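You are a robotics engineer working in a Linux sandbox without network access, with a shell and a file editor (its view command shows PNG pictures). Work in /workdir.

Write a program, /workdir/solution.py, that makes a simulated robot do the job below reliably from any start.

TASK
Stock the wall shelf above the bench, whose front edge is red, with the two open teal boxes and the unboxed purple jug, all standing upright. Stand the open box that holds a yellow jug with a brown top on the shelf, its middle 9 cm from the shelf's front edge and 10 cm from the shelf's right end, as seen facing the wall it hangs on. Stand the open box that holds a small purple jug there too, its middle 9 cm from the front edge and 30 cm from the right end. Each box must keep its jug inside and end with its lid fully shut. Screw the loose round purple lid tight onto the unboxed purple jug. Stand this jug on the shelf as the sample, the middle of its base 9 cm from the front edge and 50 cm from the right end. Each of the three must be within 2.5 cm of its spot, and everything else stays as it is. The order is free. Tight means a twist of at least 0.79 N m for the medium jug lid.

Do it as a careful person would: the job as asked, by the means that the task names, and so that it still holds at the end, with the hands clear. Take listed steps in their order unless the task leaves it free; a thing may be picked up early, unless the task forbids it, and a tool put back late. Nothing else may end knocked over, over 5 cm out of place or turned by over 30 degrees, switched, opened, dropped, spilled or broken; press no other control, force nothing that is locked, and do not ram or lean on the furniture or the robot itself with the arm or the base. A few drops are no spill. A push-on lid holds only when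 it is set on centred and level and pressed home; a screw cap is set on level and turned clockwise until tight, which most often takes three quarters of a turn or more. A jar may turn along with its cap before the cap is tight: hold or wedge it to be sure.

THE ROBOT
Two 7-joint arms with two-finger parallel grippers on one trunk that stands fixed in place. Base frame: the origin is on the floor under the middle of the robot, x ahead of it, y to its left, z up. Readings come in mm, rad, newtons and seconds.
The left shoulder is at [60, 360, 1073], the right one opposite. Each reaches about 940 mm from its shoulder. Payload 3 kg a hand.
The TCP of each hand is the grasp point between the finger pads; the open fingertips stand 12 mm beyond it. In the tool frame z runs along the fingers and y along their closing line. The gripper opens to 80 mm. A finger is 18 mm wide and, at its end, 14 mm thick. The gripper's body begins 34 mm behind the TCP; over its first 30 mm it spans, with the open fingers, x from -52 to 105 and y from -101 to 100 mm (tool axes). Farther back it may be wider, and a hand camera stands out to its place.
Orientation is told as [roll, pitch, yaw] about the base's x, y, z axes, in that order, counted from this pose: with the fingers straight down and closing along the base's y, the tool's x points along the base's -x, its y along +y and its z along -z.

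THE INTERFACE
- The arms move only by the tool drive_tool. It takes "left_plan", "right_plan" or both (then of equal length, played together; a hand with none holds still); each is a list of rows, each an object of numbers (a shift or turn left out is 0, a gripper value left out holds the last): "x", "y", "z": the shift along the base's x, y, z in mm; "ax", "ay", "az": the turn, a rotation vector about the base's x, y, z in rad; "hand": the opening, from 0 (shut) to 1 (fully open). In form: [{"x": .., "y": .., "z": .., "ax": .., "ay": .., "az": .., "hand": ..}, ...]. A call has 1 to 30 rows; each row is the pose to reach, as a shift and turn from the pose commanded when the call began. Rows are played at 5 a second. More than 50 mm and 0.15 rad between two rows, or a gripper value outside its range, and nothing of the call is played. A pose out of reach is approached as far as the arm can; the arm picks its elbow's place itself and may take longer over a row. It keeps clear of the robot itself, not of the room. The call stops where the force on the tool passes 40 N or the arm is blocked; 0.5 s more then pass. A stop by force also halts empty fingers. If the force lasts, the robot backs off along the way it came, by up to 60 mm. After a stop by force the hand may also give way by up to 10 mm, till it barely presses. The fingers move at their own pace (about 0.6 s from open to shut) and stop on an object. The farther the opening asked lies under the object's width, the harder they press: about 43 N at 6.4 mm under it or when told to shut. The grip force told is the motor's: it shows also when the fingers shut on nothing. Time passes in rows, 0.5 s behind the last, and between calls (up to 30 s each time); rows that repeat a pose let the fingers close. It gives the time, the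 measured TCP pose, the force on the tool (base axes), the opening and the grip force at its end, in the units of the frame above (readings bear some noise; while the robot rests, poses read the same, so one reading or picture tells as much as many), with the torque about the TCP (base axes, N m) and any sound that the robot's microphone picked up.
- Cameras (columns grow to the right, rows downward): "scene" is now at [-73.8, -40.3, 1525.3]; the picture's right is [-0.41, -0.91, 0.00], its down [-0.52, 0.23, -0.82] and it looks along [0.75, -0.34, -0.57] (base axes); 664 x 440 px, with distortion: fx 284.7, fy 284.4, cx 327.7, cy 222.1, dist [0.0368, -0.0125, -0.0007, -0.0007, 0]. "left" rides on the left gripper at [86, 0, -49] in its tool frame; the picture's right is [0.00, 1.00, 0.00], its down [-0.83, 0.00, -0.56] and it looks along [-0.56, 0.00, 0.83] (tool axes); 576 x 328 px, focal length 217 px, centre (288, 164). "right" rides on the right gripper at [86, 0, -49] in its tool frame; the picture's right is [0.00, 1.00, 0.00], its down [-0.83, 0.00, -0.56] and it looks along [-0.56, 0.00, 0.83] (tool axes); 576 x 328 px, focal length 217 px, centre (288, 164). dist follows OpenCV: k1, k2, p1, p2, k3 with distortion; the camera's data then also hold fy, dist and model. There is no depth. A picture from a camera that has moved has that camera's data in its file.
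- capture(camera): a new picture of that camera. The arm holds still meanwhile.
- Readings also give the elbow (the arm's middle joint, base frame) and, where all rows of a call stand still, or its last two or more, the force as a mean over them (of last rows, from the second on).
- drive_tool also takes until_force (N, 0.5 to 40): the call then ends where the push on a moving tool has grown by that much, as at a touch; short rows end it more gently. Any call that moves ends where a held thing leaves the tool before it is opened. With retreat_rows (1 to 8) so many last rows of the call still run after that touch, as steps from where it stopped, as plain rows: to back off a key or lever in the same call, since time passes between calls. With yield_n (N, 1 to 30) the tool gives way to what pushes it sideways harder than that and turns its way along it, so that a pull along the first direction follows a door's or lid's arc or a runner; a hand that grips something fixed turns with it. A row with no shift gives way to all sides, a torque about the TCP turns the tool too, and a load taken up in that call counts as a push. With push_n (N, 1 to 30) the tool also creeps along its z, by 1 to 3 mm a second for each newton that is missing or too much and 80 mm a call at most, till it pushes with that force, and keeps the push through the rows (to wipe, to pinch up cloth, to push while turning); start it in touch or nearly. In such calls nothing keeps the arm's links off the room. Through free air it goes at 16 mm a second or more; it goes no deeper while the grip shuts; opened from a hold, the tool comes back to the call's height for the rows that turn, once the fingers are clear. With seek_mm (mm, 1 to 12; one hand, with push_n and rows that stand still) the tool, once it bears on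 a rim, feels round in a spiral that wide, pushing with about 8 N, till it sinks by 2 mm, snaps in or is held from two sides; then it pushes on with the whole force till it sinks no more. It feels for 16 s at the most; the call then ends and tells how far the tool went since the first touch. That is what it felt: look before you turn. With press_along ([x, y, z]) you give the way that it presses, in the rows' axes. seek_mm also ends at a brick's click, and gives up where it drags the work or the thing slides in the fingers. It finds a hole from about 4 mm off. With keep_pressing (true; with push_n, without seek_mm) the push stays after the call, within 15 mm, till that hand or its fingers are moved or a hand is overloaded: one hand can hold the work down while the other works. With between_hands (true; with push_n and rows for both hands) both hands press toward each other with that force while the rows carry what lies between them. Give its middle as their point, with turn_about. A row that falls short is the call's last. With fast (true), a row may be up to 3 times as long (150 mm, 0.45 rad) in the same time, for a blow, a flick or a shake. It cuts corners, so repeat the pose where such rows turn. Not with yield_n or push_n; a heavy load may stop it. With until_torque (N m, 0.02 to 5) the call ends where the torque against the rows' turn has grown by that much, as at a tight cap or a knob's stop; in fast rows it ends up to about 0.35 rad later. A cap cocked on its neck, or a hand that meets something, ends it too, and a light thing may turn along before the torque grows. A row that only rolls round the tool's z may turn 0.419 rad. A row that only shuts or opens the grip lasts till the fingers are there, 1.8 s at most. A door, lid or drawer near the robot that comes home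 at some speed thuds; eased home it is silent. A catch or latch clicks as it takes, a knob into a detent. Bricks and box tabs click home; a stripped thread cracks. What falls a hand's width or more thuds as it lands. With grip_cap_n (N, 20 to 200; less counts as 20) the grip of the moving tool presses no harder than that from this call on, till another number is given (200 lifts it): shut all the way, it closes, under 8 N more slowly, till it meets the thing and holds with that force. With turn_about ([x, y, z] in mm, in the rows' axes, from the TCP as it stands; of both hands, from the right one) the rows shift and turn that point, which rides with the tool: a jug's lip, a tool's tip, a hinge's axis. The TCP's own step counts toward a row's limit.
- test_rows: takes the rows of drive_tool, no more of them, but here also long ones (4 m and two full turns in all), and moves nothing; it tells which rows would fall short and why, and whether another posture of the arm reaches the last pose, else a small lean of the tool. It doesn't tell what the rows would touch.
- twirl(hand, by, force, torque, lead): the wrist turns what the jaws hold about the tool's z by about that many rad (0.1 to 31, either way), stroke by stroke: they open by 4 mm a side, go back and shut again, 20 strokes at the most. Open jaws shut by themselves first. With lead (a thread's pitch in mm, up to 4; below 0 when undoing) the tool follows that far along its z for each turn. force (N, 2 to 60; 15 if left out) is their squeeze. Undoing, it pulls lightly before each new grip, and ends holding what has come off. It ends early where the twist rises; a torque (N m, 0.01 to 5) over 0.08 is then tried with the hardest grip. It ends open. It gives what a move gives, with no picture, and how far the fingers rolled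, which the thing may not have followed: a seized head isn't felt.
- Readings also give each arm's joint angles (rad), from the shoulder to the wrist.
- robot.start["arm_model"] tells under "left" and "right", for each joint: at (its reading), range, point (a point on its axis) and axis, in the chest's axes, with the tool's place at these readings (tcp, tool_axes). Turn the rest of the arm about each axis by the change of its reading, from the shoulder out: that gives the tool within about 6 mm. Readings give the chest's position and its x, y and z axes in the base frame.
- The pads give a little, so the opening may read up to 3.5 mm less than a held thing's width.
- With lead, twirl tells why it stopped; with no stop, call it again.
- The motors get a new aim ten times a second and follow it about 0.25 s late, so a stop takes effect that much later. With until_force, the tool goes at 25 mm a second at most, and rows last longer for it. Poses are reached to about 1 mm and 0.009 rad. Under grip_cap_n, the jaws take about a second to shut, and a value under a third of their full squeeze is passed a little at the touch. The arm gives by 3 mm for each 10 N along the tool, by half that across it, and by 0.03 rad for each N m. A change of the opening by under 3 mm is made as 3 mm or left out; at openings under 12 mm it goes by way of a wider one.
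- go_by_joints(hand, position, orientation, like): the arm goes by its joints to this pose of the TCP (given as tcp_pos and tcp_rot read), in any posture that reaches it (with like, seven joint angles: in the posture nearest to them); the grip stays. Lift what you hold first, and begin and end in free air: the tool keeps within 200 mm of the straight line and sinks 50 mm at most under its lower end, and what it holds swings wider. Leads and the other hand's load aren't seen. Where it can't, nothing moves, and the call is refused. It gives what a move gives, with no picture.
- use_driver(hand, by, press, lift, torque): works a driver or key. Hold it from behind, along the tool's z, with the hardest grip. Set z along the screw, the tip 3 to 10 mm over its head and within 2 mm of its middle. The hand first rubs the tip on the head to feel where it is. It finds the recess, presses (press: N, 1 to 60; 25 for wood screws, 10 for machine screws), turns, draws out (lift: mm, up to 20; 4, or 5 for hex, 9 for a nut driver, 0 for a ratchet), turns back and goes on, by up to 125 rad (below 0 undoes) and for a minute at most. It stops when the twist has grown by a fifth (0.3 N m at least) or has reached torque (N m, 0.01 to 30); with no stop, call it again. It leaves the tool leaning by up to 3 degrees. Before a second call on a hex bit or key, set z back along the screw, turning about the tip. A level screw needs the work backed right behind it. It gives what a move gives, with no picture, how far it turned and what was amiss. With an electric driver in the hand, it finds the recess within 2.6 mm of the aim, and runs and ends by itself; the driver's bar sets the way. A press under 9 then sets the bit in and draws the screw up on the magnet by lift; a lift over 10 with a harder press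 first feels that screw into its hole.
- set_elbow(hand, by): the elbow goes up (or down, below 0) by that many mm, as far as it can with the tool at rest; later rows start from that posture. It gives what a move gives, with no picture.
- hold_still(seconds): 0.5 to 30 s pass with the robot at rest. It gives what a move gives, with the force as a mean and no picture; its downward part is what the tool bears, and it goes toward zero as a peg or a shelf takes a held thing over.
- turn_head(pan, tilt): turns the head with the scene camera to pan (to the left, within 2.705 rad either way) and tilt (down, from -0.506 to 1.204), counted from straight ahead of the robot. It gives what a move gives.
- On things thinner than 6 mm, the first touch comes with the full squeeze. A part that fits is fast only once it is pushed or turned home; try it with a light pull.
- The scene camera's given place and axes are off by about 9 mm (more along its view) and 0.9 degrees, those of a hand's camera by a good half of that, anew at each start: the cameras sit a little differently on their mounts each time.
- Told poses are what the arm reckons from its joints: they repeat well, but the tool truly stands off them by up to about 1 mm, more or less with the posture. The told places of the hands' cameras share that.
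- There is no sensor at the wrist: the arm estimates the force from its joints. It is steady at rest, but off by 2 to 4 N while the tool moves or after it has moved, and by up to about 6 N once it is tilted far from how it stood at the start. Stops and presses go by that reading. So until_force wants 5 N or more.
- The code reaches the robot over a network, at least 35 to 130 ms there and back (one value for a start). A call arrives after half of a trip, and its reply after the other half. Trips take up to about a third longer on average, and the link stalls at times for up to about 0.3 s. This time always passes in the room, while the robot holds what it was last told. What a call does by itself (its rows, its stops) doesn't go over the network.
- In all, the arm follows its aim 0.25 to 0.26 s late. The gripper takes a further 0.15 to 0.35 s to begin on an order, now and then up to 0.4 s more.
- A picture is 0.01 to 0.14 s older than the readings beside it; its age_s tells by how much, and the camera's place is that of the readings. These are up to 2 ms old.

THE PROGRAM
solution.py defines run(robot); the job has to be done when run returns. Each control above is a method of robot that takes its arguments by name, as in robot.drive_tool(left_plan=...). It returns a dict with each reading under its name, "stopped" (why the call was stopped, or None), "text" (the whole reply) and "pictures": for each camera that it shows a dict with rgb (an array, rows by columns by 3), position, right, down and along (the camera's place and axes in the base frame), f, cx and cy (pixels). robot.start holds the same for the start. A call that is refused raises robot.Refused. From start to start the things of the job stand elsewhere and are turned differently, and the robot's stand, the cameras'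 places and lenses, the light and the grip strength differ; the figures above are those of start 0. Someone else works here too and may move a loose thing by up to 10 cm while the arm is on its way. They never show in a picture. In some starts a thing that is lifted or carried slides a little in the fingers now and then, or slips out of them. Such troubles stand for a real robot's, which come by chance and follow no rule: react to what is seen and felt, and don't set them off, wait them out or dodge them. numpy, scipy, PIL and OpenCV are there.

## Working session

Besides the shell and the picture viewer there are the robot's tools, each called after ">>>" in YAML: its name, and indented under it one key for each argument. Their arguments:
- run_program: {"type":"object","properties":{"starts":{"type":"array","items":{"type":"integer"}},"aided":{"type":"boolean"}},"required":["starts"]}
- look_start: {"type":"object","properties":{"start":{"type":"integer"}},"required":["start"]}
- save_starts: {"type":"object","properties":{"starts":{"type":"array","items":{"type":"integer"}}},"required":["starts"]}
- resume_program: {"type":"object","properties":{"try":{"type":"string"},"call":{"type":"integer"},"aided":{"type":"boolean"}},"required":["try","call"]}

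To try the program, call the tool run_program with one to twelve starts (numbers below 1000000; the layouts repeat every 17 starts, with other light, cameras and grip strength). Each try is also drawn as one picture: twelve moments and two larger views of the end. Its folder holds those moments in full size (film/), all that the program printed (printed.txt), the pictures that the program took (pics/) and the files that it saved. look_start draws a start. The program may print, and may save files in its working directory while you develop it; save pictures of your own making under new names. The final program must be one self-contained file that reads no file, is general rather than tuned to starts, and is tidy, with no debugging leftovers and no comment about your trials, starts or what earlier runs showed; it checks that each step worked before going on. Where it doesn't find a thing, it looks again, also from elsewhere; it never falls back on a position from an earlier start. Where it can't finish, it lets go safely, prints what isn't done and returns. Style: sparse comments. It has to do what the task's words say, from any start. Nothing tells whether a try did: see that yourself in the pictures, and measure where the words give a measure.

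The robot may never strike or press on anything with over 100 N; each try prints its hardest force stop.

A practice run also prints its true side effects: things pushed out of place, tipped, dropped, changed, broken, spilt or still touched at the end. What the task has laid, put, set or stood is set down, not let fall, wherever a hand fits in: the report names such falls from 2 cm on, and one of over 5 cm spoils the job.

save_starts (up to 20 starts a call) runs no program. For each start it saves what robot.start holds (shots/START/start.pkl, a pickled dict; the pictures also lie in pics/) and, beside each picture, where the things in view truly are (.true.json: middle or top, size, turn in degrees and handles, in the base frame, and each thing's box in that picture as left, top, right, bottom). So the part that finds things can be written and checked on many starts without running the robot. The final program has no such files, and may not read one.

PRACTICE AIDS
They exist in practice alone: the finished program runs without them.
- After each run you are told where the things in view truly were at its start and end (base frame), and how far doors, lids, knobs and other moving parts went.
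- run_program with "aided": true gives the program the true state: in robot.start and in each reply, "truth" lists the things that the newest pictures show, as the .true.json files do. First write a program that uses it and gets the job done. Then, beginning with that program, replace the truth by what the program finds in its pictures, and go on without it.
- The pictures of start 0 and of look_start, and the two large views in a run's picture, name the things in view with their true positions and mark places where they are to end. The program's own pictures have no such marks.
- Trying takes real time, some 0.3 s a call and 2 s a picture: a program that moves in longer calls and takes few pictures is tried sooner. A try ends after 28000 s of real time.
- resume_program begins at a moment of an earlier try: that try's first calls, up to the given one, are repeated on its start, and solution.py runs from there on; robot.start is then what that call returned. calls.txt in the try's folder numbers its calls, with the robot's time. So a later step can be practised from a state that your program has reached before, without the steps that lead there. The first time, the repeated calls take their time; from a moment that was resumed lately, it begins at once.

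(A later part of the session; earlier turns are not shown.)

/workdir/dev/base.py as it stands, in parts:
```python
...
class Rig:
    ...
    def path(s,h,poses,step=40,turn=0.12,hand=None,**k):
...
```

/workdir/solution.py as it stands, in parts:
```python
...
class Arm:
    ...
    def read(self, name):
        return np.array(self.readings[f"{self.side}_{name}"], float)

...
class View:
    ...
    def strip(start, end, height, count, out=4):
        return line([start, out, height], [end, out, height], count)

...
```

```bash
cd /workdir && cat solution.py | sed -n 1,520p
```

```text
"""Caps the purple jug, then stands it and the two boxes on the wall shelf and shuts the boxes.

Lengths are in mm and angles in degrees. The shelf's frame has its origin at the right end of
the front edge, x along that edge and y out from the wall.
"""
from contextlib import suppress
from functools import partial
from itertools import product

import cv2
import numpy as np
from scipy.ndimage import gaussian_filter1d, map_coordinates
from scipy.optimize import least_squares
from scipy.spatial.transform import Rotation as Rot

ALONG, OUT, UP = np.eye(3)
DOWNWARD = np.diag([-1.0, 1.0, -1.0])

BOX = np.array([147.0, 105.0, 193.0])
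JUG_HEIGHT, CAPPED_HEIGHT, MOUTH_RADIUS, HANDLE_REACH = 175.0, 179.0, 27.4, 75.0
CAP_HEIGHT, CAP_RADIUS = 16.0, 36.0
SHELF_LENGTH, OVERHANG = 840.0, 4.5
SET_BACK, HANDLE_BEARING = 90.0, 110.0
SPOTS = {"jug": 500.0, "purple": 300.0, "yellow": 100.0}
TIGHT, TOLERANCE = 0.79, 25.0


class Failed(Exception):
    pass


class Pose:
    """A place and a heading: of a jug its base and handle, of a box its rim and the angle of its lid."""

    def __init__(self, pos, yaw=0.0, lid=0.0, capped=False):
        self.pos, self.yaw, self.lid, self.capped = np.array(pos, float), yaw, lid, capped

    def place(self, points):
        return self.pos + points @ spin(self.yaw).T

    def at(self, *point):
        return self.place(np.array(point))


def unit(v):
    return v / np.linalg.norm(v, axis=-1, keepdims=True)


def heading(deg):
    return np.array([np.cos(np.radians(deg)), np.sin(np.radians(deg)), 0.0])


def bearing(v):
    return np.degrees(np.arctan2(v[1], v[0]))


def apart(a, b):
    return np.linalg.norm((a - b)[:2])


def wrap(deg):
    return (deg + 180) % 360 - 180


def spin(deg):
    return np.array([heading(deg), heading(deg + 90), UP]).T


def turn_between(a, b):
    return Rot.from_matrix(b @ a.T).as_rotvec()


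def tool(tilt, yaw, roll=0):
    """Fingers leaning by tilt from straight down toward the heading yaw; degrees."""
    return Rot.from_euler("zyz", [roll, -tilt, yaw], degrees=True).as_matrix() @ DOWNWARD


class Arm:
    def __init__(self, robot, side, readings):
        self.robot, self.side, self.readings = robot, side, readings
        self.model = robot.start["arm_model"][side]
        self.chest = np.array(robot.start["chest position"], float)
        self.low, self.high = np.array(self.model["range"]).T
        self.axes = np.array([unit(a) for a in self.model["axis"]])
        self.shoulder = self.chest + self.model["point"][0]

    def read(self, name):
        return np.array(self.readings[f"{self.side}_{name}"], float)

    @property
    def pos(self):
        return self.read("tcp_pos")

    @property
    def rot(self):
        return Rot.from_euler("xyz", self.read("tcp_rot")).as_matrix() @ DOWNWARD

    @property
    def width(self):
        return float(self.read("gripper_width"))

    def call(self, name, **args):
        try:
            reply = getattr(self.robot, name)(**args)
        except self.robot.Refused as refusal:
            raise Failed(f"{name} was refused: {refusal}")
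        self.readings.update(reply)
        return reply

    def chain(self, q):
        turns = Rot.from_rotvec(self.axes * (q - self.model["at"])[:, None]).as_matrix()
        rot, shift, points, axes = np.eye(3), self.chest, [], []
        for point, axis, turn in zip(self.model["point"], self.axes, turns):
            points.append(rot @ point + shift)
            axes.append(rot @ axis)
            rot, shift = rot @ turn, points[-1] - rot @ turn @ point
        return (np.array(points), np.array(axes), rot @ self.model["tcp"] + shift,
                rot @ np.transpose(self.model["tool_axes"]))

    def solve(self, pos, rot, seed):
        """Joint angles for a pose, kept near the seed and off their limits; None if there are none."""
        q, inverse_weights = np.array(seed, float), np.array([1, 3, 0.3, 3, 1, 3, 1])
        for step in range(60):
            points, axes, tcp, frame = self.chain(q)
            miss = np.r_[(pos - tcp) / 300, turn_between(frame, rot)]
            if step > 12 and np.linalg.norm(miss) < 1e-3:
                return q
            jacobian = np.vstack([np.cross(axes, tcp - points).T / 300, axes.T])
            spread = jacobian.T * inverse_weights[:, None]
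            pull = 0.3 * (seed - q) * (step < 12)
            change = pull + spread @ np.linalg.solve(jacobian @ spread + 1e-3 * np.eye(6), miss - jacobian @ pull)
            q = np.clip(q + change * min(1, 0.3 / np.abs(change).max()), self.low + 0.15, self.high - 0.15)
        return None

    def posture(self, pos, rot, lean=0.0):
        """Joint angles with the elbow up; lean swings it to the side."""
        sign = self.axes[0][2]
        swing = sign * np.radians(bearing(pos - 200 * rot[:, 2] - self.shoulder))
        seed = np.array([swing + lean, 0.3, -lean, 1.6, 0.0, 1.0, 0.0])
        axes, frame = self.chain(seed)[1::2]
        level = Rot.from_rotvec(np.cross(frame[:, 2], rot[:, 2])).as_matrix() @ frame
        roll = turn_between(level, rot) @ rot[:, 2] * (axes[6] @ frame[:, 2])
        middle = (self.low[6] + self.high[6]) / 2
        seed[6] = middle + np.radians(wrap(np.degrees(roll - middle)))
        q = self.solve(pos, rot, seed)
        return q if q is not None and abs(q[2] + lean) < 0.6 else None

    def within_reach(self, pos, rot, lean=0.0):
        """The place nearest to pos, on the way to an easy distance from the shoulder, that has a posture."""
        easy = self.shoulder * (1 - UP) + 500 * unit((pos - self.shoulder) * (1 - UP)) + pos * UP
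        return next((place for place in np.linspace(pos, easy, 15) if self.posture(place, rot, lean) is not None), pos)

    def jump(self, pos, rot, lean=0.0):
        """Goes by the joints, in hops so short that the way is known."""
        now, goal = self.read("joint angles"), self.posture(pos, rot, lean)
        if goal is None:
            raise Failed(f"the {self.side} arm has no posture for {np.round(pos)}")
        hops = int(np.abs(goal - now)[:6].max() / 0.9) + 1
        for part in np.arange(1, hops + 1) / hops:
            q = now + (goal - now) * part
            place, frame = (pos, rot) if part == 1 else self.chain(q)[2:]
            angles = Rot.from_matrix(frame @ DOWNWARD).as_euler("xyz")
            stopped = self.call("go_by_joints", hand=self.side, position=place.tolist(),
                                orientation=angles.tolist(), like=q.tolist())["stopped"]
            if stopped:
                raise Failed(f"the {self.side} arm was stopped: {stopped}")

    def drive(self, *poses, step=30, turn=0.12, opening=None, **options):
        """Straight moves through (position, orientation) pairs; returns why they stopped, if they did."""
        path = [(self.pos, self.rot)]
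        for pos, rot in poses:
            start, frame = path[-1]
            swing = np.zeros(3) if rot is None else turn_between(frame, rot)
            count = int(np.ceil(max(1, np.linalg.norm(pos - start) / step, np.linalg.norm(swing) / turn)))
            for part in np.arange(1, count + 1) / count:
                path.append((start + (pos - start) * part, Rot.from_rotvec(swing * part).as_matrix() @ frame))
        for first in range(0, len(path) - 1, 30):
            start, frame = path[first]
            rows = [dict(zip(("x", "y", "z", "ax", "ay", "az"), np.r_[pos - start, turn_between(frame, rot)].tolist()))
                    for pos, rot in path[first + 1:first + 31]]
            if opening is not None:
                rows[0]["hand"] = opening / 80
            stopped = self.call("drive_tool", **{self.side + "_plan": rows}, **options)["stopped"]
            if stopped:
                return stopped
        return None

    def move(self, *poses, **options):
        stopped = self.drive(*poses, **options)
        if stopped:
            raise Failed(f"the {self.side} arm was stopped: {stopped}")

    def grip(self, opening, **options):
        self.call("drive_tool", **{self.side + "_plan": [{"hand": opening / 80}] * 3}, **options)
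        return self.width


def ramp(values, zero, one):
    return np.clip((values - zero) / (one - zero), 0, 1)


def ring(radius, height=0.0, count=12):
    return np.array([radius * heading(angle) + UP * height for angle in np.arange(count) * 360 / count])


def line(start, end, count=12):
    return np.linspace(start, end, count)


class View:
    """A picture with its colour maps; mount corrects the told place (mm) and axes (deg) of its camera."""

    def __init__(self, picture, white, mount):
        self.picture, self.mount = picture, mount
        self.place = np.array(picture["position"], float)
        self.axes = np.array([picture[name] for name in ("right", "down", "along")], float).T
        self.rgb = cv2.GaussianBlur((picture["rgb"] / white).astype(np.float32), (0, 0), 0.7)
        light = self.rgb.mean(axis=2)
        r, g, b = np.moveaxis(self.rgb, 2, 0) / (light + 15)
        self.maps = {
            "purple": ramp(np.minimum(r, b + 0.02) - g, 0.02, 0.08),
            "vivid": ramp((np.minimum(r, b) - g) * (light + 15), 5, 18),
            "tan": ramp(np.minimum(r - b, 2 * (g - b)), 0.06, 0.16) * ramp(r - g, 0.45, 0.3) * ramp(r - g, -0.02, 0.02),
            "teal": ramp(np.minimum(g, b) - r, 0.1, 0.25),
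            "red": ramp(r - np.maximum(g, b), 0.35, 0.6)}
        self.maps.update(coloured=np.max(list(self.maps.values()), axis=0), light=np.log(light + 10))

    def project(self, points):
        lens, axes = self.picture, self.axes @ Rot.from_rotvec(np.radians(self.mount[3:])).as_matrix()
        local = (points - self.place - self.axes @ self.mount[:3]) @ axes
        flat = local[..., :2] / np.maximum(local[..., 2:], 1)
        if "dist" in lens:
            square = np.minimum((flat ** 2).sum(axis=-1, keepdims=True), 2)
            flat = flat * (1 + lens["dist"][0] * square + lens["dist"][1] * square ** 2)
        return flat * [lens["f"], lens.get("fy", lens["f"])] + [lens["cx"] - 0.5, lens["cy"] - 0.5]

    def sample(self, colour, points):
        column, row = np.moveaxis(self.project(points), -1, 0)
        return map_coordinates(self.maps[colour], [row, column], order=0)

    def eye(self, pose):
        return (self.place - pose.pos) @ spin(pose.yaw)

    def trace(self, shape, pose, reach):
        """Where the edges of a shape lie in the picture: pixels, normals, and which are in view and were found."""
        edges = [np.broadcast_arrays(*edge) for edge in shape(pose.lid, self.eye(pose))[1]]
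        points, tangents, sides, colours = [np.vstack(part) for part in zip(*edges)]
        pixels, ahead, aside = [self.project(pose.place(points + 0.1 * shift)) for shift in (0, tangents, sides)]
        normals = (ahead - pixels)[:, ::-1] * [1, -1]
        normals *= np.sign(((aside - pixels) * normals).sum(axis=1, keepdims=True))
        normals /= np.linalg.norm(normals, axis=1, keepdims=True) + 1e-9
        steps = np.arange(-reach - 1, reach + 1.1, 0.25)
        lines = (pixels[:, None] + steps[:, None] * normals[:, None]).astype(np.float32)
        profiles = cv2.remap(self.rgb, lines, None, cv2.INTER_LINEAR, borderMode=cv2.BORDER_REPLICATE)
        rise = np.einsum("nsc,nc->ns", profiles[:, 8:] - profiles[:, :-8], colours)
        steps, peak = steps[4:-4], rise.argmax(axis=1)
        crest = np.maximum(rise - 0.7 * rise.max(axis=1, keepdims=True), 0) * (np.abs(steps - steps[peak, None]) < 2)
        offsets = crest @ steps / (crest.sum(axis=1) + 1e-9)
        shown = colours.any(axis=1) & ((pixels > 2) & (pixels < np.array(self.rgb.shape[1::-1]) - 3)).all(axis=1)
        return pixels + offsets[:, None] * normals, normals, shown, shown & (rise.max(axis=1) > 2.5)


# A shape gives, for a lid angle and a viewpoint in its own frame, its marks (colour, weight, points)
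# and its edges (points, tangent, a side, the mix of red, green and blue that rises toward that side).
PURPLE, TAN, TEAL, RED = np.array([[0.5, -1, 0.5], [0.5, 0, -0.5], [-0.7, 0.35, 0.35], [0.5, -0.25, -0.25]])


def open_jug(lid, eye):
    spokes = ring(1, count=60)
    marks = [("vivid", 0.8, ring(30, JUG_HEIGHT, 16)), ("vivid", -0.8, ring(20, JUG_HEIGHT)),
             ("purple", 0.2, ring(42, 80, 8))]
    return marks, [(MOUTH_RADIUS * spokes + UP * JUG_HEIGHT, np.cross(spokes, UP), spokes, PURPLE)]


def round_lid(lid, eye):
    spokes = ring(1, count=60)
    far = spokes @ eye < CAP_RADIUS + 15
    marks = [("purple", 0.7, ring(31)), ("purple", 0.3, ring(12, count=4)), ("coloured", -1, 43 * spokes[far][::3])]
    return marks, [(CAP_RADIUS * spokes, np.cross(spokes, UP), -spokes, PURPLE * far[:, None])]


def carton(lid, eye):
    x, y = BOX[:2] / 2
    hinge, out = np.array([0, 1.5 - y, 2.5]), np.array([0, np.cos(np.radians(lid)), np.sin(np.radians(lid))])
    ajar = lid > 50
    colour, mix = ("tan", TAN) if ajar else ("teal", TEAL)

    def across(radius, count=12):
        return hinge + radius * out + line((8 - x) * ALONG, (x - 8) * ALONG, count)

    def outward(along, count=12):
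        return hinge + along * ALONG + line(10 * out, 90 * out, count)

    def rim(out, height, count):
        return line([8 - x, out, height], [x - 8, out, height], count)

    marks = [(colour, 0.2, across(85, 5)), ("teal", 0.2, rim(y - 1, -2, 6)), ("tan", -0.3, rim(y + 4, 0, 5)),
             ("tan", 0.2, rim(-20, 0, 5)) if ajar else ("teal", 0.2, across(6, 5)),
             ("coloured", -0.2, across(116 if ajar else -10, 5))]
    edges = [(rim(y - 3.5, 0, 12), ALONG, OUT, TEAL * ajar),
             (across(102), ALONG, -out, TAN) if ajar else (across(0), ALONG, out, TEAL),
             (line([-x, -y, -10], [-x, -y, -90]), UP, OUT, TEAL * (eye[0] < -x - 30 and eye[1] > -y))]
    for end in (-1, 1):
        marks += [(colour, 0.2, outward(end * (x - 4), 4)), ("coloured" if ajar else "tan", -0.2, outward(end * (x + 6), 4))]
        edges += [(outward(end * x), out, -end * ALONG, mix),
                  (line([end * x, 8 - y, 0], [end * x, y - 8, 0]), OUT, -end * ALONG, TAN * ajar)]
    return marks, edges


def red_edge(lid, eye):
    def strip(start, end, height, count, out=4):
        return line([start, out, height], [end, out, height], count)

    marks = [("red", 0.7, strip(15, SHELF_LENGTH - 15, -5, 14)), ("red", 0.3, strip(3, 60, -5, 4)),
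             ("red", -0.4, strip(-60, -10, -5, 4))]
    marks += [("red", -0.5, strip(15, SHELF_LENGTH - 15, height, 6)) for height in (-70, 60)]
    edges = [(strip(10, 600, 17.5, 24, 2), ALONG, OUT - UP, RED), (strip(10, 600, -28, 24), ALONG, UP, RED),
             (line([-OVERHANG, 4, -20], [-OVERHANG, 4, 12]), UP, ALONG, RED)]
    return marks, edges


def misses(shape, views, traces, pose, bias=0.0):
    """How far, in pixels, the shape's edges lie from the traced ones; colour bleeds across an edge by bias."""
    for view, (pixels, normals, _, found) in zip(views, traces):
        points = np.vstack([edge[0] for edge in shape(pose.lid, view.eye(pose))[1]])
        yield (((view.project(pose.place(points)) - pixels) * normals).sum(axis=1) - bias)[found]


def tame(errors, scale):
    return errors / np.hypot(errors, scale)


def fit(shape, views, pose, free, slack=1.5):
    """Fits those of x, y, z, yaw and lid that are free; gives the pose and the share of its edges that agree."""
    state, free = np.r_[pose.pos, pose.yaw, pose.lid, 0.0], [*free, 5]
    spread = np.array([20, 20, 20, 10, 10, 0.7])[free]

    def errors(values, traces):
        state[free] = values
        return np.concatenate([*misses(shape, views, traces, Pose(state[:3], *state[3:5]), state[5])])

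    start = state[free]
    for reach in (9, 5, 3, 3):
        traces = [view.trace(shape, pose, reach + slack) for view in views]
        scale = slack * reach / 4
        values = least_squares(lambda v: np.r_[tame(errors(v, traces), scale), (v - start) / spread], state[free]).x
        agreed = (np.abs(errors(values, traces)) < slack).sum() * (abs(state[5]) < 3)
        pose = Pose(state[:3], *state[3:5])
    shown = np.concatenate([trace[2] for trace in traces])
    return pose, agreed / max(shown.sum(), 0.35 * len(shown))


def candidates(shape, views, guess, reach, step, heights=(0,), turns=(0,), lids=(0,)):
    """The best few poses on a grid round a guess, by the colours under the shape's marks."""
    span = np.arange(-(reach // step), reach // step + 1) * step
    grid = np.stack(np.meshgrid(span, span, [0]), -1).reshape(-1, 3) + guess.pos
    scores, poses = [], []
    for height, turn, lid in product(heights, turns, lids):
        pose = Pose(UP * height, guess.yaw + turn, guess.lid + lid)
        scores.append(sum(weight * view.sample(colour, grid[:, None] + pose.place(points)).mean(axis=1)
                          for view in views for colour, weight, points in shape(pose.lid, view.eye(guess))[0]))
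        poses.append(pose)
    best, scores = np.argmax(scores, axis=0), np.max(scores, axis=0) / len(views)
    scores -= 0.05 * np.linalg.norm(grid - guess.pos, axis=1) / reach
    for _ in range(8):
        at = scores.argmax()
        if scores[at] < 0.25:
            return
        pose = poses[best[at]]
        yield Pose(grid[at] + pose.pos, pose.yaw, pose.lid)
        scores[np.linalg.norm(grid - grid[at], axis=1) < 10 + reach / 10] = 0


def locate(shape, views, guess, reach, step, free=(0, 1), slack=1.5, **grid):
    for pose in candidates(shape, views, guess, reach, step, **grid):
        pose, share = fit(shape, views, pose, free, slack)
        if share > 0.6:
            yield pose


def handle_bearing(views, jug):
    """The bearing at which a purple tube stands out best from what lies to both sides of it."""
    tube = np.array([[46, 0, 154], [54, 0, 154], [62, 0, 152], [69, 0, 144], [73, 0, 128], [76, 0, 105], [72, 0, 75]])
    yaws, scores = np.arange(-180, 180, 2), 0
    points = np.array([Pose(jug.pos, yaw).place(tube + np.array([0, -12, 12])[:, None, None] * OUT) for yaw in yaws])
    for view in views:
        purple, light = view.sample("purple", points), view.sample("light", points)
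        contrast = np.maximum(1 - purple[:, 1:], 0.7 * ramp(light[:, 1:] - light[:, :1], 0.1, 0.4)).min(axis=1)
        rays, top = unit(points[:, 0] - view.place), jug.pos + UP * JUG_HEIGHT - view.place
        hidden = np.linalg.norm(rays * top[2] / rays[..., 2:] - top, axis=-1) < CAP_RADIUS
        scores = scores + (purple[:, 0] * contrast * ~hidden).mean(axis=1) / len(views)
    scores = gaussian_filter1d(scores, 1.5, mode="wrap")
    favoured = scores * (1 + 0.4 * (np.abs(wrap(yaws - jug.yaw)) < 25))
    return yaws[favoured.argmax()] if scores.max() > 0.15 else jug.yaw


class Eyes:
    """The finders take views, a guess and how far round it to look; they give a pose or None."""

    def __init__(self, arm):
        self.arm, self.whites = arm, {}
        self.mounts = {"right": np.zeros(6), "scene": np.zeros(6)}

    def look(self, camera="right"):
        picture = self.arm.call("capture", camera=camera)["pictures"][camera]
        if camera not in self.whites:
            pixels = picture["rgb"].reshape(-1, 3) + 1.0
            pixels = pixels[pixels[:, 1] >= np.percentile(pixels[:, 1], 25)]
            self.whites[camera] = np.median(pixels / pixels[:, 1:2], axis=0)
        return View(picture, self.whites[camera], self.mounts[camera])

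    def calibrate(self, views, jugs):
        """Corrects the hand camera's mount till the views agree on the jug's place; None if they cannot."""
        mount, traces = self.mounts["right"], [view.trace(open_jug, Pose(jug.pos), 4) for view, jug in zip(views, jugs)]

        def errors(values):
            mount[:] = values[4:]
            return list(misses(open_jug, views, traces, Pose(values[:3]), values[3]))

        values, spread = np.r_[jugs[-1].pos, 0.0, mount], [10, 10, 10, 1, 1, 1]
        for scale in (30, 5, 1):
            values = least_squares(lambda v: np.r_[scale * tame(np.concatenate(errors(v)), scale), v[4:] / spread], values).x
        if max(np.median(np.abs(part)) for part in errors(values)) < 1.2:
            return Pose(values[:3], handle_bearing(views, Pose(values[:3])))
        mount[:] = 0
        return None

    def shelf(self, views, guess, reach, slack=1.5):
        grid = {"heights": np.linspace(-0.7, 0.7, 21) * reach, "turns": np.linspace(-1, 1, 5) * reach / 30}
        return next(locate(red_edge, views, guess, reach, reach / 15, (0, 1, 2, 3), slack, **grid), None)

    def shelf_end(self, view, shelf):
        """The shelf, moved along itself to where the red gives out."""
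        alongs = np.arange(-70, 71)
        points = shelf.place(alongs[:, None] * ALONG + np.array([[[0, 4, -20]], [[0, 4, -5]], [[0, 4, 10]]]))
        end = alongs[np.cumsum(0.5 - view.sample("red", points).max(axis=0)).argmax()]
        return Pose(shelf.at(end + OVERHANG, 0, 0), shelf.yaw) if abs(end) < 55 else None

    def mouth(self, views, guess, reach):
        """The open jug, at a height that is not yet known."""
        heights = np.linspace(-0.5, 0.5, 13) * reach
        return next(locate(open_jug, views, guess, reach, 3, (0, 1, 2), heights=heights), None)

    def caps(self, views, guess, reach):
        return locate(round_lid, views, guess, reach, 4)

    def jug(self, views, guess, reach):
        jug = next(locate(open_jug, views, guess, reach, 2.5), None)
        if not jug:
            cap = next(self.caps(views, Pose(guess.at(0, 0, CAPPED_HEIGHT + 1)), reach), None)
            jug = cap and Pose(cap.at(0, 0, -CAPPED_HEIGHT - 1), guess.yaw, capped=True)
        if jug:
            jug.yaw = handle_bearing(views, jug)
        return jug

    def box(self, content, views, guess, reach, lids=(0,)):
        """The box with a "purple" or a "yellow" jug in it, or, with None, any."""
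        turns = np.arange(-30, 31, 6)
        for box in locate(carton, views, guess, reach, 5, (0, 1, 3, 4), turns=turns, lids=lids):
            inside = box.place(line([-25, 0, -37], [45, 0, -37]))
            purple = np.mean([view.sample("purple", inside) for view in views]) > 0.25
            if content in (None, "purple" if purple else "yellow"):
                return box
        return None


def cuboid(*spans):
    return np.stack(np.meshgrid(*[np.linspace(a, b, int((b - a) / 20) + 2) for a, b in spans]), -1).reshape(-1, 3)


HAND = np.vstack([cuboid((-32, 32), (-101, 101), (-110, -34)), cuboid((-52, 106), (-22, 22), (-100, -36)),
                  cuboid((-10, 10), (-60, 60), (-34, 12)), cuboid((-55, 55), (-55, 55), (-250, -110))])
OUTLOOKS = [(130, 300, 0), (300, 380, 30), (280, 330, 90), (340, 380, 170), (100, 450, -30)]


def gap(points, pose, low, high):
    local = (points - pose.pos) @ spin(pose.yaw)
    return np.linalg.norm(np.maximum(np.maximum(low - local, local - high), 0), axis=-1).min()


class Job:
    def __init__(self, robot):
        readings = dict(robot.start)
        self.right, self.left = Arm(robot, "right", readings), Arm(robot, "left", readings)
        self.eyes = Eyes(self.right)
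        self.bench = self.shelf = self.jug = self.cap = None
        self.boxes, self.shelved, self.trail = {}, {}, []
        self.held = self.turned = 0.0

    def room(self, points, jug=False):
        """Least distance from the points to the boxes and, if asked, to the jug."""
        gaps = [999.0]
        for box in self.boxes.values():
            gaps += [gap(points, box, [-74, -53, -193], [74, 53, 0]), gap(points, box, [-74, -130, 0], [74, -53, 90])]
        if jug:
            gaps.append(gap(points, self.jug, [-51, -51, 0], [82, 51, JUG_HEIGHT]))
        return min(gaps)

    def roomiest(self, pos, choices, jug=False, enough=30):
        """The first of the (tilt, yaw, roll) choices that leaves the hand enough room, else the best."""
        return max(choices, key=lambda choice: min(enough, self.room(pos + HAND @ tool(*choice).T, jug)))

    def travel(self, pos, rot, lean=0.0):
        """Takes the right hand as near as it can to a pose, by a way above the things on the bench."""
        arm, clear = self.right, pos[2] if self.bench is None else self.bench + 300
        pos = arm.within_reach(pos, rot, lean)
        if apart(pos, arm.pos) > 30 or np.linalg.norm(turn_between(arm.rot, rot)) > 0.3:
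            if arm.pos[2] < clear - 5:
                arm.move((arm.pos + UP * (clear - arm.pos[2]), None))
            arm.jump(arm.within_reach(pos + UP * max(0, clear - pos[2]), rot, lean), rot, lean)
        if np.linalg.norm(pos - arm.pos) > 1:
            arm.move((pos, rot))

    def search(self, find, guess, name, first=0):
        """Looks for a thing from high up and from several sides."""
        for along, out, yaw in OUTLOOKS[first:] + OUTLOOKS[:first]:
            self.travel(self.shelf.at(along, out, 100), tool(0, yaw))
            seen = find([self.eyes.look()], guess, 300)
            if seen:
                return seen
```

```bash
cd /workdir && cat solution.py | sed -n 520,980p
```

```text
                return seen
        raise Failed(f"the {name} is not to be seen")

    def close_in(self, find, guess, name, vantage):
        """Follows a thing with the hand till it is seen to stand where the hand is aimed."""
        for count in range(6):
            self.travel(*vantage(guess))
            seen = find([self.eyes.look()], guess, 120)
            if seen and apart(seen.pos, guess.pos) < 5 and abs(wrap(seen.yaw - guess.yaw)) < 10:
                return seen
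            guess = seen or self.search(find, guess, name, count)
        raise Failed(f"the {name} does not keep still")

    def take(self, pos, rot, widths, back=22):
        """Moves in gently along the fingers and grips; the opening must then lie within the widths."""
        arm = self.right
        arm.move((pos - back * rot[:, 2], rot))
        if all(arm.drive((pos, rot), until_force=8, step=back / 8) for _ in range(2)):
            raise Failed("the fingers met something on their way in")
        if not widths[0] < arm.grip(0) < widths[1]:
            raise Failed(f"the fingers shut to {arm.width} mm")
        self.trail, self.held = [(pos, rot)], arm.width

    def carry(self, *poses, **options):
        arm = self.right
        for pose in poses:
            stopped = arm.drive(pose, **{"step": 22, **options})
            if arm.width > self.held + 1.5:
                arm.grip(0)
            if arm.width < self.held - max(1.5, self.held / 10):
                raise Failed("it slipped in the fingers")
            if stopped:
                raise Failed(stopped)
            self.trail.append((arm.pos, arm.rot))

    def touch_down(self, pos):
        """Lowers the load till it is borne, twice at the same height, near pos."""
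        touch = np.inf
        for _ in range(10):
            if self.right.drive((pos - UP * 14, None), until_force=7, step=4) and touch - self.right.pos[2] < 1:
                return
            touch = self.right.pos[2]
        raise Failed("no support was felt")

    def release(self, opening):
        self.trail = []
        self.right.grip(opening)

    def leave_shelf(self):
        arm = self.right
        along, out, up = (arm.pos - self.shelf.pos) @ spin(self.shelf.yaw)
        if out < 100 and up > 0:
            up = max(up + 30, 240)
            arm.drive((self.shelf.at(along, out + 15, up), None), (self.shelf.at(min(along, 300), 150, up), None))

    def let_go(self):
        """Clears both hands; a load goes back along its way and is set down."""
        arm = self.right
        if self.bench is None:
            return
        if self.left.pos[2] < self.bench + 300:
            self.release_handle()
        if self.trail and arm.grip(0) > 1:
            start, rot = self.trail[0]
            if np.linalg.norm(turn_between(arm.rot, self.trail[-1][1])) > 0.3:
                self.travel(*self.trail[-1])
            arm.drive(*self.trail[:0:-1], (start + UP * 25, rot), step=20)
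            with suppress(Failed):
                self.touch_down(start)
        self.release(36 if arm.width < 40 else 80)
        arm.drive((arm.pos - 50 * arm.rot[:, 2], None))
        self.leave_shelf()

    def attempt(self, label, step, *args):
        for _ in range(5):
            try:
                step(*args)
                return True
            except Failed as trouble:
                print(f"{label}: {trouble}")
            with suppress(Failed):
                self.let_go()
        return False

    def park_left(self):
        self.left.jump(self.left.shoulder + [370, 40, 175], tool(0, -10))

    def find_shelf(self):
        arm, eyes = self.right, self.eyes
        for pan in (-0.5, -0.8, -0.2, 1.2):
            views = [eyes.look(), eyes.look("scene")]
            self.shelf = eyes.shelf(views, Pose(arm.shoulder + [240, -90, 130]), 300, slack=4)
            arm.call("turn_head", pan=1.2 if self.shelf else pan, tilt=0.3 if self.shelf else 0.55)
            if self.shelf:
                return
            arm.jump(arm.shoulder + [260, 150, 420], tool(15, np.degrees(pan) - 20))
        raise Failed("the shelf is not to be seen")

    def calibrate(self):
        """Circles the jug's mouth with the hand camera, which also tells the height of the bench."""
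        jug = self.search(self.eyes.mouth, Pose(self.shelf.at(280, 450, -350)), "open jug")
        views, jugs = [], []
        for tilt, yaw, roll, aside, height in ((0, 10, 0, 80, 160), (0, 10, 0, 0, 85), (0, 100, 0, -110, 260),
                                               (0, 190, 0, -80, 135), (0, 190, 0, 0, 85), (30, 0, 180, 0, 140)):
            self.bench, rot = jug.pos[2], tool(tilt, yaw, roll)
            self.travel(jug.pos + UP * JUG_HEIGHT - rot @ [0, aside, height], rot)
            views.append(self.eyes.look())
            jug = self.eyes.mouth(views[-1:], jug, 50)
            if not jug:
                raise Failed("the jug is no longer where it was")
            jugs.append(jug)
        self.jug = self.eyes.calibrate(views, jugs)
        if not self.jug:
            raise Failed("the views of the jug do not agree")
        self.bench = self.jug.pos[2]

    def measure_shelf(self):
        views = []
        for along, out, up, rot in ((220, 260, 70, tool(30, -60)), (150, 70, 200, tool(0, -70))):
            self.travel(self.shelf.at(along, out, up), rot)
            views.append(self.eyes.look())
        for reach in (70, 35):
            shelf = self.eyes.shelf(views, self.shelf, reach)
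            shelf = shelf and self.eyes.shelf_end(views[-1], shelf)
            if not shelf:
                raise Failed("the shelf's red edge could not be measured")
            self.shelf = shelf

    def survey(self):
        self.park_left()
        if not self.shelf:
            self.find_shelf()
        if not self.jug:
            self.calibrate()
        self.measure_shelf()
        middle = self.shelf.at(280, 300, self.bench - self.shelf.pos[2])
        for name in ("yellow", "purple"):
            find = partial(self.eyes.box, name, lids=(-20, 0, 20))
            self.boxes[name] = self.search(find, Pose(middle + UP * BOX[2], self.shelf.yaw, 130), f"{name} jug's box")
        beside_jug = Pose([middle[0], self.jug.pos[1], self.bench + CAP_HEIGHT])
        self.cap = self.search(self.loose_cap, beside_jug, "loose lid")

    def loose_cap(self, views, guess, reach):
        """The lid on the bench; the top of a jug may look like it, so the line of sight must be free."""
        caps = self.eyes.caps(views, guess, reach)
        return next((cap for cap in caps if self.room(line(cap.pos, views[0].place, 60), jug=True) > 0), None)

    def free_spot(self, along, other):
        """A place on the bench clear of the boxes and of another thing, no farther out than things already stand."""
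        outermost = max(self.jug.pos[1], self.cap.pos[1]) + 30
        near = np.r_[self.shelf.at(along, 0, 0)[0], outermost - 30, self.bench]
        return max(near + cuboid((-20, 20), (-150, 30), (0, 0)), key=lambda spot: min(
            self.room(spot[None] + UP * 50), apart(spot, other.pos) - 50, 160) - 0.05 * apart(spot, near))

    def far(self, thing):
        return apart(thing.pos, self.right.shoulder) > 740

    def well_placed(self, jug, turn, room):
        return jug.capped or (abs(wrap(jug.yaw - HANDLE_BEARING)) < turn and not self.far(jug)
                              and self.room(jug.pos[None] + UP * 50) > room)

    def look_at_jug(self, yaw=200):
        self.jug = self.close_in(self.eyes.jug, self.jug, "jug",
                                 lambda jug: (jug.at(0, 0, JUG_HEIGHT + 110), tool(0, yaw)))
        return self.jug

    def present_jug(self):
        """Stands the jug in the open, its handle toward the left hand."""
        arm, neck = self.right, UP * (JUG_HEIGHT - 3)
        arm.grip(80)
        for _ in range(5):
            side_on = (self.jug.yaw + 55) % 180 + 35
            jug = self.look_at_jug(side_on)
            if self.well_placed(jug, 20, 75):
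                return
            turn = 0 if self.far(jug) else np.clip(wrap(HANDLE_BEARING - jug.yaw), -120, 120)
            yaws = [wrap(jug.yaw + offset - 85) + 85 for offset in (180, 225, 135, 45, 315, 0)]
            choices = [(0, yaw) for yaw in yaws if -40 < min(yaw, yaw + turn) and max(yaw, yaw + turn) < 205]
            if self.far(jug):
                choices = [(18, bearing(jug.pos - arm.shoulder) + offset) for offset in (0, 25, -25)]
            rot = tool(*self.roomiest(jug.pos + neck, choices))
            self.travel(jug.pos + neck - 55 * rot[:, 2], rot)
            seen = self.eyes.jug([self.eyes.look()], jug, 120)
            if not seen or apart(seen.pos, jug.pos) > 5:
                continue
            self.take(seen.pos + neck, rot, (56, 67))
            spot, lift = self.free_spot(345, self.cap), UP * 19
            self.carry((arm.pos + lift, None), ((arm.pos + spot + neck) / 2 + lift, spin(turn / 2) @ rot),
                       (spot + neck + lift, spin(turn) @ rot), step=15)
            self.touch_down(spot + neck)
            self.release(80)
            self.jug = Pose(spot, jug.yaw + turn)
        raise Failed("the jug could not be turned")

    def pick_cap(self):
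        """Picks the lid up level; one that lies close to something is first drawn clear with the hand leaning."""
        arm = self.right

        def vantage(cap):
            choices = list(product((0, 20), (60, 90, 30, 120, 0, 150, 180, -30, -60, -90)))
            rot = tool(*self.roomiest(cap.pos, choices, jug=True))
            if rot[2, 2] > -0.99:
                rot = tool(*self.roomiest(cap.pos, choices, jug=True, enough=12))
            return cap.pos - 50 * rot[:, 2], rot

        for _ in range(3):
            self.cap = self.close_in(self.loose_cap, self.cap, "loose lid", vantage)
            if arm.rot[2, 2] < -0.99:
                self.take(self.cap.pos - UP, tool(0, bearing(-arm.rot[:, 0])), (66, 75))
                self.carry((arm.pos + UP * 270, None))
                return
            self.take(self.cap.pos, arm.rot, (66, 75))
            self.cap = Pose(self.cap.pos - 50 * heading(bearing(arm.rot[:, 2])))
            self.carry((arm.pos + UP * 8, None), (self.cap.pos + UP * 8, None))
            self.touch_down(self.cap.pos)
            self.release(80)
            arm.move((arm.pos - 50 * arm.rot[:, 2], None))
        raise Failed("there is no room to grip the lid")

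    def hold_handle(self):
        arm = self.left
        for _ in range(5):
            jug = self.look_at_jug()
            if not self.well_placed(jug, 45, 62):
                raise Failed("the jug has been moved")
            rot, out, pos = tool(52, jug.yaw + 180), heading(jug.yaw), jug.at(HANDLE_REACH, 0, 97)
            arm.jump(pos + 70 * out + UP * 120, rot, 0.3)
            arm.move((pos + 45 * out, rot), opening=44)
            seen = self.eyes.jug([self.eyes.look()], jug, 120)
            if seen and apart(seen.pos, jug.pos) < 6:
                if not arm.drive((pos, rot), until_force=8) and 8 < arm.grip(0) < 18:
                    return
            self.release_handle()
        raise Failed("the jug's handle could not be held")

    def release_handle(self):
        arm = self.left
        back = unit(arm.rot[:, 2] * [-1, -1, 0])
        arm.grip(44)
        arm.move((arm.pos + 60 * back, None), (arm.pos + 80 * back + UP * 150, None))
        self.park_left()

    def regrip_cap(self, yaw):
        arm, rot = self.right, tool(0, yaw)
        arm.grip(80)
        arm.move((self.jug.at(0, 0, CAPPED_HEIGHT + 55) * UP + arm.pos * (1 - UP), None))
        arm.jump(arm.pos, rot)
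        jug = self.eyes.jug([self.eyes.look()], self.jug, 40)
        if not jug or not jug.capped:
            raise Failed("the lid is not on the jug")
        self.jug = jug
        self.take(jug.at(0, 0, CAPPED_HEIGHT - 2), rot, (66, 75))
        self.trail = []

    def settle_cap(self):
        """Presses the lid onto the neck and, if it rests on the rim, feels round till it sinks."""
        for options in ({}, {"seek_mm": 5}):
            felt = self.right.call("drive_tool", right_plan=[{}] * 3, push_n=10, **options)["stopped"] or ""
            if self.right.pos[2] < self.bench + CAPPED_HEIGHT + 5.5 or "two sides" in felt:
                return True
        return False

    def seat_cap(self):
        arm, rot = self.right, tool(0, 200)
        for _ in range(3):
            seat = self.look_at_jug().at(0, 0, CAPPED_HEIGHT + 2.5)
            if arm.width > 60:
                arm.drive((seat + UP * 24, rot), step=22)
            if arm.width > 60:
                arm.drive((seat - UP * 6, rot), until_force=6)
            if arm.width < 60:
                raise Failed("the lid slipped out of the fingers")
            if arm.pos[2] < seat[2] + 3 or self.settle_cap():
                self.trail, self.turned = [], 0.0
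                return
        raise Failed("the lid does not settle on the neck")

    def tighten(self):
        arm, twists = self.right, []
        arm.call("drive_tool", right_plan=[{}] * 4, push_n=15)
        while len(twists) < 20 and max(twists, default=0) < 1.5 * TIGHT:
            arm.call("drive_tool", right_plan=[{"az": -0.02}] + [{"az": -0.04}] * 3)
            twists.append(arm.read("moment")[2])
        return twists[-1] >= 1.5 * TIGHT or np.mean(twists[-6:]) > 1.17 * TIGHT

    def screw_cap(self):
        arm, backed_off = self.right, False
        for _ in range(8):
            start = arm.rot
            stopped = arm.drive(*[(arm.pos, spin(-turn) @ start) for turn in (60, 120, 175)], turn=0.11,
                                push_n=8, until_torque=0.45)
            turn = np.degrees(np.linalg.norm(turn_between(start, arm.rot)))
            self.turned += turn
            if stopped and self.turned < 240 and not backed_off:
                # A lid that binds so early is cocked: turn it back so that it can drop level.
                arm.drive((arm.pos, spin(turn / 2) @ arm.rot), (arm.pos, spin(20) @ start), turn=0.11, push_n=5)
                self.turned, backed_off = self.turned - turn - 20, True
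            elif stopped:
                self.regrip_cap(self.jug.yaw + 20)
                if self.tighten():
                    arm.grip(80)
                    arm.move((arm.pos + UP * 70, None))
                    return
            self.regrip_cap(200)
        raise Failed("the lid does not come tight")

    def cap_jug(self):
        self.present_jug()
        loose = not self.jug.capped
        if loose:
            self.pick_cap()
        self.hold_handle()
        if loose:
            self.seat_cap()
        else:
            self.regrip_cap(200)
            self.settle_cap()
        self.screw_cap()
        self.release_handle()

    def spot(self, name, forward=0.0):
        return self.shelf.at(SPOTS[name], forward - SET_BACK, 0)

    def cap_grip(self, base, yaw):
        return base + UP * (CAPPED_HEIGHT - 7) - 3 * heading(yaw), tool(50, yaw, 180)

    def shelve_jug(self):
        arm = self.right

        def vantage(jug):
            choices = [(50, yaw, 180) for yaw in (-20, -35, -50, -65, 0)]
            pos, rot = self.cap_grip(jug.pos, self.roomiest(jug.at(0, 0, CAPPED_HEIGHT), choices, enough=20)[1])
            return pos - 60 * rot[:, 2] + UP * 15, rot

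        arm.grip(80)
        self.jug = self.close_in(self.eyes.jug, self.jug, "jug", vantage)
        self.take(*self.cap_grip(self.jug.pos, bearing(arm.rot[:, 2])), (66, 75), back=50)
        self.carry((arm.pos + UP * 15, None), step=8)
        pos, rot = self.cap_grip(self.spot("jug"), self.shelf.yaw - 35)
        self.carry((arm.pos + UP * 280, None), (pos + spin(self.shelf.yaw) @ [-70, 220, 45], rot))
        self.carry((pos + UP * 45, rot), (pos + UP * 22, rot), step=18)
        self.touch_down(pos)
        self.release(80)

    def check_jug(self):
        arm, goal = self.right, Pose(self.spot("jug"))
        pos, rot = self.cap_grip(goal.pos, self.shelf.yaw - 35)
        for back in (60, 60, 90, 120):
            arm.move((pos - back * rot[:, 2] + UP * 10, rot), opening=80)
            jug = self.eyes.jug([self.eyes.look()], goal, back)
            if jug and apart(jug.pos, goal.pos) < 15:
                arm.move((self.shelf.at(290, 110, 230), rot))
                return
            if jug:
                self.take(*self.cap_grip(jug.pos, self.shelf.yaw - 35), (66, 75), back=50)
                self.carry((arm.pos + UP * 12, None), (pos + UP * 12, rot), step=10)
                self.touch_down(pos)
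                self.release(80)
        raise Failed("the jug is not seen on its spot")

    def pinch(self, name, box):
        """The grip on a box's front wall; the hand leans more where it has to reach far."""
        return box.at(8, 51, -20), tool(5 if SPOTS[name] < 200 else 11.5, box.yaw)

    def goal(self, name):
        return Pose(self.spot(name, 4) + UP * BOX[2], self.shelf.yaw, 99)

    def leave_box(self, name):
        arm, out = self.right, heading(self.shelf.yaw + 90)
        pos, rot = self.pinch(name, self.goal(name))
        self.touch_down(pos)
        self.release(36)
        arm.move((arm.pos + 12 * out, rot), (pos + 12 * out + UP * 45, rot), (pos + 120 * out + UP * 60, rot), step=20)

    def shelve_box(self, name):
        arm, out = self.right, heading(self.shelf.yaw + 90)
        find, lean = partial(self.eyes.box, name), -1.1 if SPOTS[name] < 200 else -0.25

        def vantage(box):
            pos, rot = self.pinch(name, box)
            return pos + UP * 100, rot, lean

        arm.grip(32)
        box = self.close_in(find, self.boxes[name], "box", lambda box: (box.at(-20, 10, 190), tool(0, 0), lean))
        self.boxes[name] = box = self.close_in(find, box, "box", vantage)
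        self.take(*self.pinch(name, box), (1.2, 6), back=40)
        self.carry((arm.pos + UP * 15, None), step=8)
        pos, rot = self.pinch(name, self.goal(name))
        clear_of_shelf = out * max(0, 280 - (arm.pos - pos) @ out)
        self.carry((arm.pos + UP * 300 + clear_of_shelf, None), (pos + 260 * out + UP * 47, rot))
        self.carry((pos + UP * 47, rot), (pos + UP * 25, rot), step=18)
        self.touch_down(pos)
        # The wall folds the open lid upright, which makes room for the fingers behind it.
        hover = pos + UP * (arm.pos[2] - pos[2] + 9)
        self.carry((hover, rot))
        arm.drive((hover - out * 69, rot), until_force=10)
        self.carry((hover, rot), step=15)
        self.leave_box(name)
        del self.boxes[name]

    def shut_lid(self, name):
        arm, goal = self.right, self.goal(name)
        rot, halfway = tool(78, goal.yaw - 28, -90), (goal.at(-60, 130, 125), tool(45, goal.yaw - 20, -45))

        def on_lid(box, angle, radius, off, inward):
            y, z, _ = radius * heading(angle) + off * heading(angle + 90)
            return box.at(inward - BOX[0] / 2, y - BOX[1] / 2, z), rot

        arm.move(halfway, opening=0)
        for _ in range(4):
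            arm.move((goal.at(-130, 45, 92), rot))
            view = self.eyes.look()
            box = self.eyes.box(None, [view], goal, 40, lids=(-goal.lid, -30, -15, 0, 15))
            if box and box.lid < 1:
                arm.move(halfway, (goal.at(0, 240, 60), tool(10, 0)))
                self.shelved[name] = box
                return
            box = box or goal
            if apart(box.pos, self.spot(name)) > 17 and box.lid > 80:
                pos, upright = self.pinch(name, box)
                arm.move(halfway, (pos + UP * 90 + 60 * heading(box.yaw + 90), upright), opening=32)
                self.take(pos, upright, (1.2, 6), back=60)
                pos, upright = self.pinch(name, goal)
                self.carry((arm.pos + UP * 9, None), (pos + UP * 9, upright), step=10)
                self.leave_box(name)
                arm.move(halfway, opening=0)
                continue
            arm.move(on_lid(box, box.lid, 68, 26, -28), step=20)
            arm.move(on_lid(box, box.lid, 68, 26, 0), until_force=8)
            angles = np.linspace(max(box.lid - 8, 12), 12, 12)
            arm.move(*[on_lid(box, angle, 70, 18, min(8, (box.lid - angle) / 8)) for angle in angles], step=10)
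            arm.drive(on_lid(box, 0, 72, 6, 8), until_force=7, step=1.5)
            arm.move((arm.pos + UP * 30, None))
        raise Failed("the lid does not stay shut")


def run(robot):
    job, undone = Job(robot), []
    if not job.attempt("survey", job.survey):
        print("Not done: the things of the job were not all found, so none was moved.")
        return
    if not job.attempt("screwing the lid on", job.cap_jug):
        undone += ["lid tight on the jug", "jug on the shelf"]
    elif not (job.attempt("shelving the jug", job.shelve_jug) and job.attempt("checking the jug", job.check_jug)):
        undone.append("jug on its spot on the shelf")
    for name in ("purple", "yellow"):
        if not job.attempt(f"shelving the {name} jug's box", job.shelve_box, name):
            undone.append(f"{name} jug's box shut and on the shelf")
        elif not job.attempt(f"shutting the {name} jug's box", job.shut_lid, name):
            undone.append(f"{name} jug's box shut")
        elif apart(job.shelved[name].pos, job.spot(name)) > TOLERANCE:
            undone.append(f"{name} jug's box on its spot")
    print("Not done: " + "; ".join(undone) + "." if undone else "Done.")
```

View /workdir/runs/022_start115/film.png

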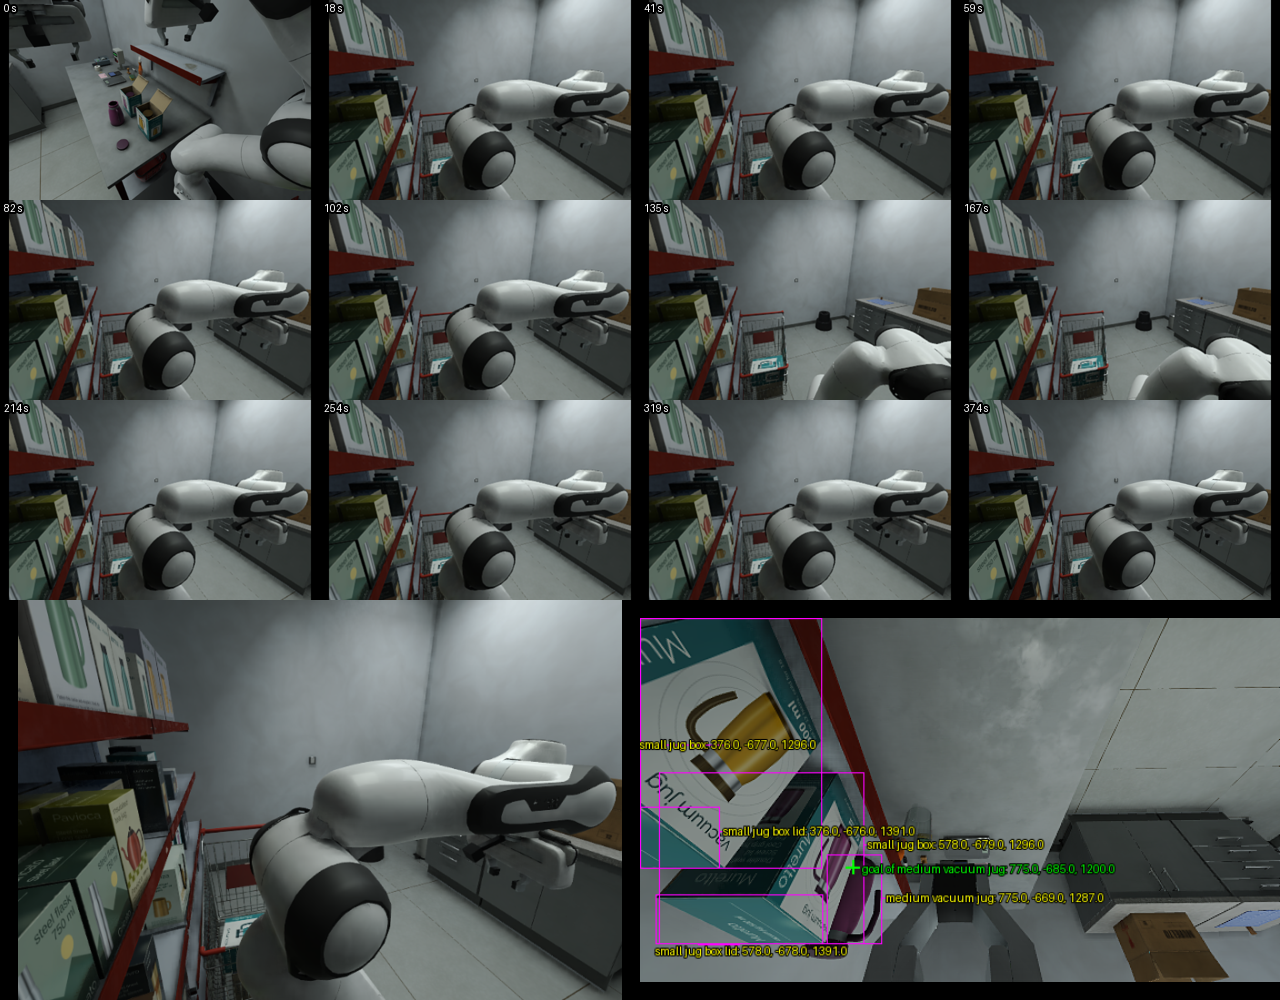

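```bash
cd /workdir && python3 - <<'E'
from PIL import Image, ImageDraw
import glob, os
d='runs/022_start115/pics/'
fs=sorted(glob.glob(d+'*_right.png'))
sel=[f for f in fs if 27<=int(os.path.basename(f)[:3])<=124]
W,H=432,246
cols=4; rows=(len(sel)+cols-1)//cols
im=Image.new('RGB',(cols*W,rows*H))
for i,f in enumerate(sel):
    p=Image.open(f).convert('RGB').resize((W,H)); ImageDraw.Draw(p).text((4,4),os.path.basename(f),fill=(255,255,0))
    im.paste(p,((i%cols)*W,(i//cols)*H))
im.save('dev/slip115.png'); print(im.size)
for r in sorted(glob.glob('runs/022_*')):
    print(r, [os.path.basename(f)[:3] for f in sorted(glob.glob(r+'/pics/*_right.png'))][-12:], open(r+'/printed.txt').read().strip())
E
grep -n "fingers met\|it slipped" solution.py; for r in runs/021_* runs/022_*; do cmp -s $r/solution.py solution.py || echo differs $r; done
```

```text
(1728, 1230)
runs/022_start113 ['124', '155', '157', '172', '176', '179', '202', '210', '215', '218', '240', '248'] Done.
runs/022_start114 ['112', '140', '155', '160', '162', '165', '188', '196', '202', '205', '227', '235'] Done.
runs/022_start115 ['161', '163', '178', '183', '185', '188', '210', '218', '223', '227', '249', '256'] screwing the lid on: it slipped in the fingers
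Done.
runs/022_start116 ['115', '124', '157', '172', '177', '180', '202', '210', '216', '219', '241', '249'] Done.
runs/022_start117 ['111', '136', '138', '153', '158', '161', '184', '192', '198', '201', '223', '231'] Done.
runs/022_start12345 ['110', '137', '139', '154', '159', '162', '186', '194', '200', '203', '225', '233'] Done.
runs/022_start2041 ['112', '140', '142', '157', '162', '165', '188', '196', '201', '205', '227', '235'] Done.
runs/022_start3377 ['102', '111', '137', '152', '157', '160', '183', '190', '196', '199', '221', '229'] Done.
runs/022_start40404 ['102', '111', '138', '153', '158', '161', '184', '191', '197', '200', '222', '230'] Done.
runs/022_start5150 ['130', '140', '164', '179', '183', '186', '209', '217', '222', '225', '247', '255'] Done.
runs/022_start777777 ['136', '138', '153', '158', '160', '163', '186', '193', '199', '202', '224', '232'] Done.
runs/022_start7919 ['101', '110', '141', '156', '161', '164', '187', '195', '200', '204', '226', '234'] Done.
538:            raise Failed("the fingers met something on their way in")
550:                raise Failed("it slipped in the fingers")
```

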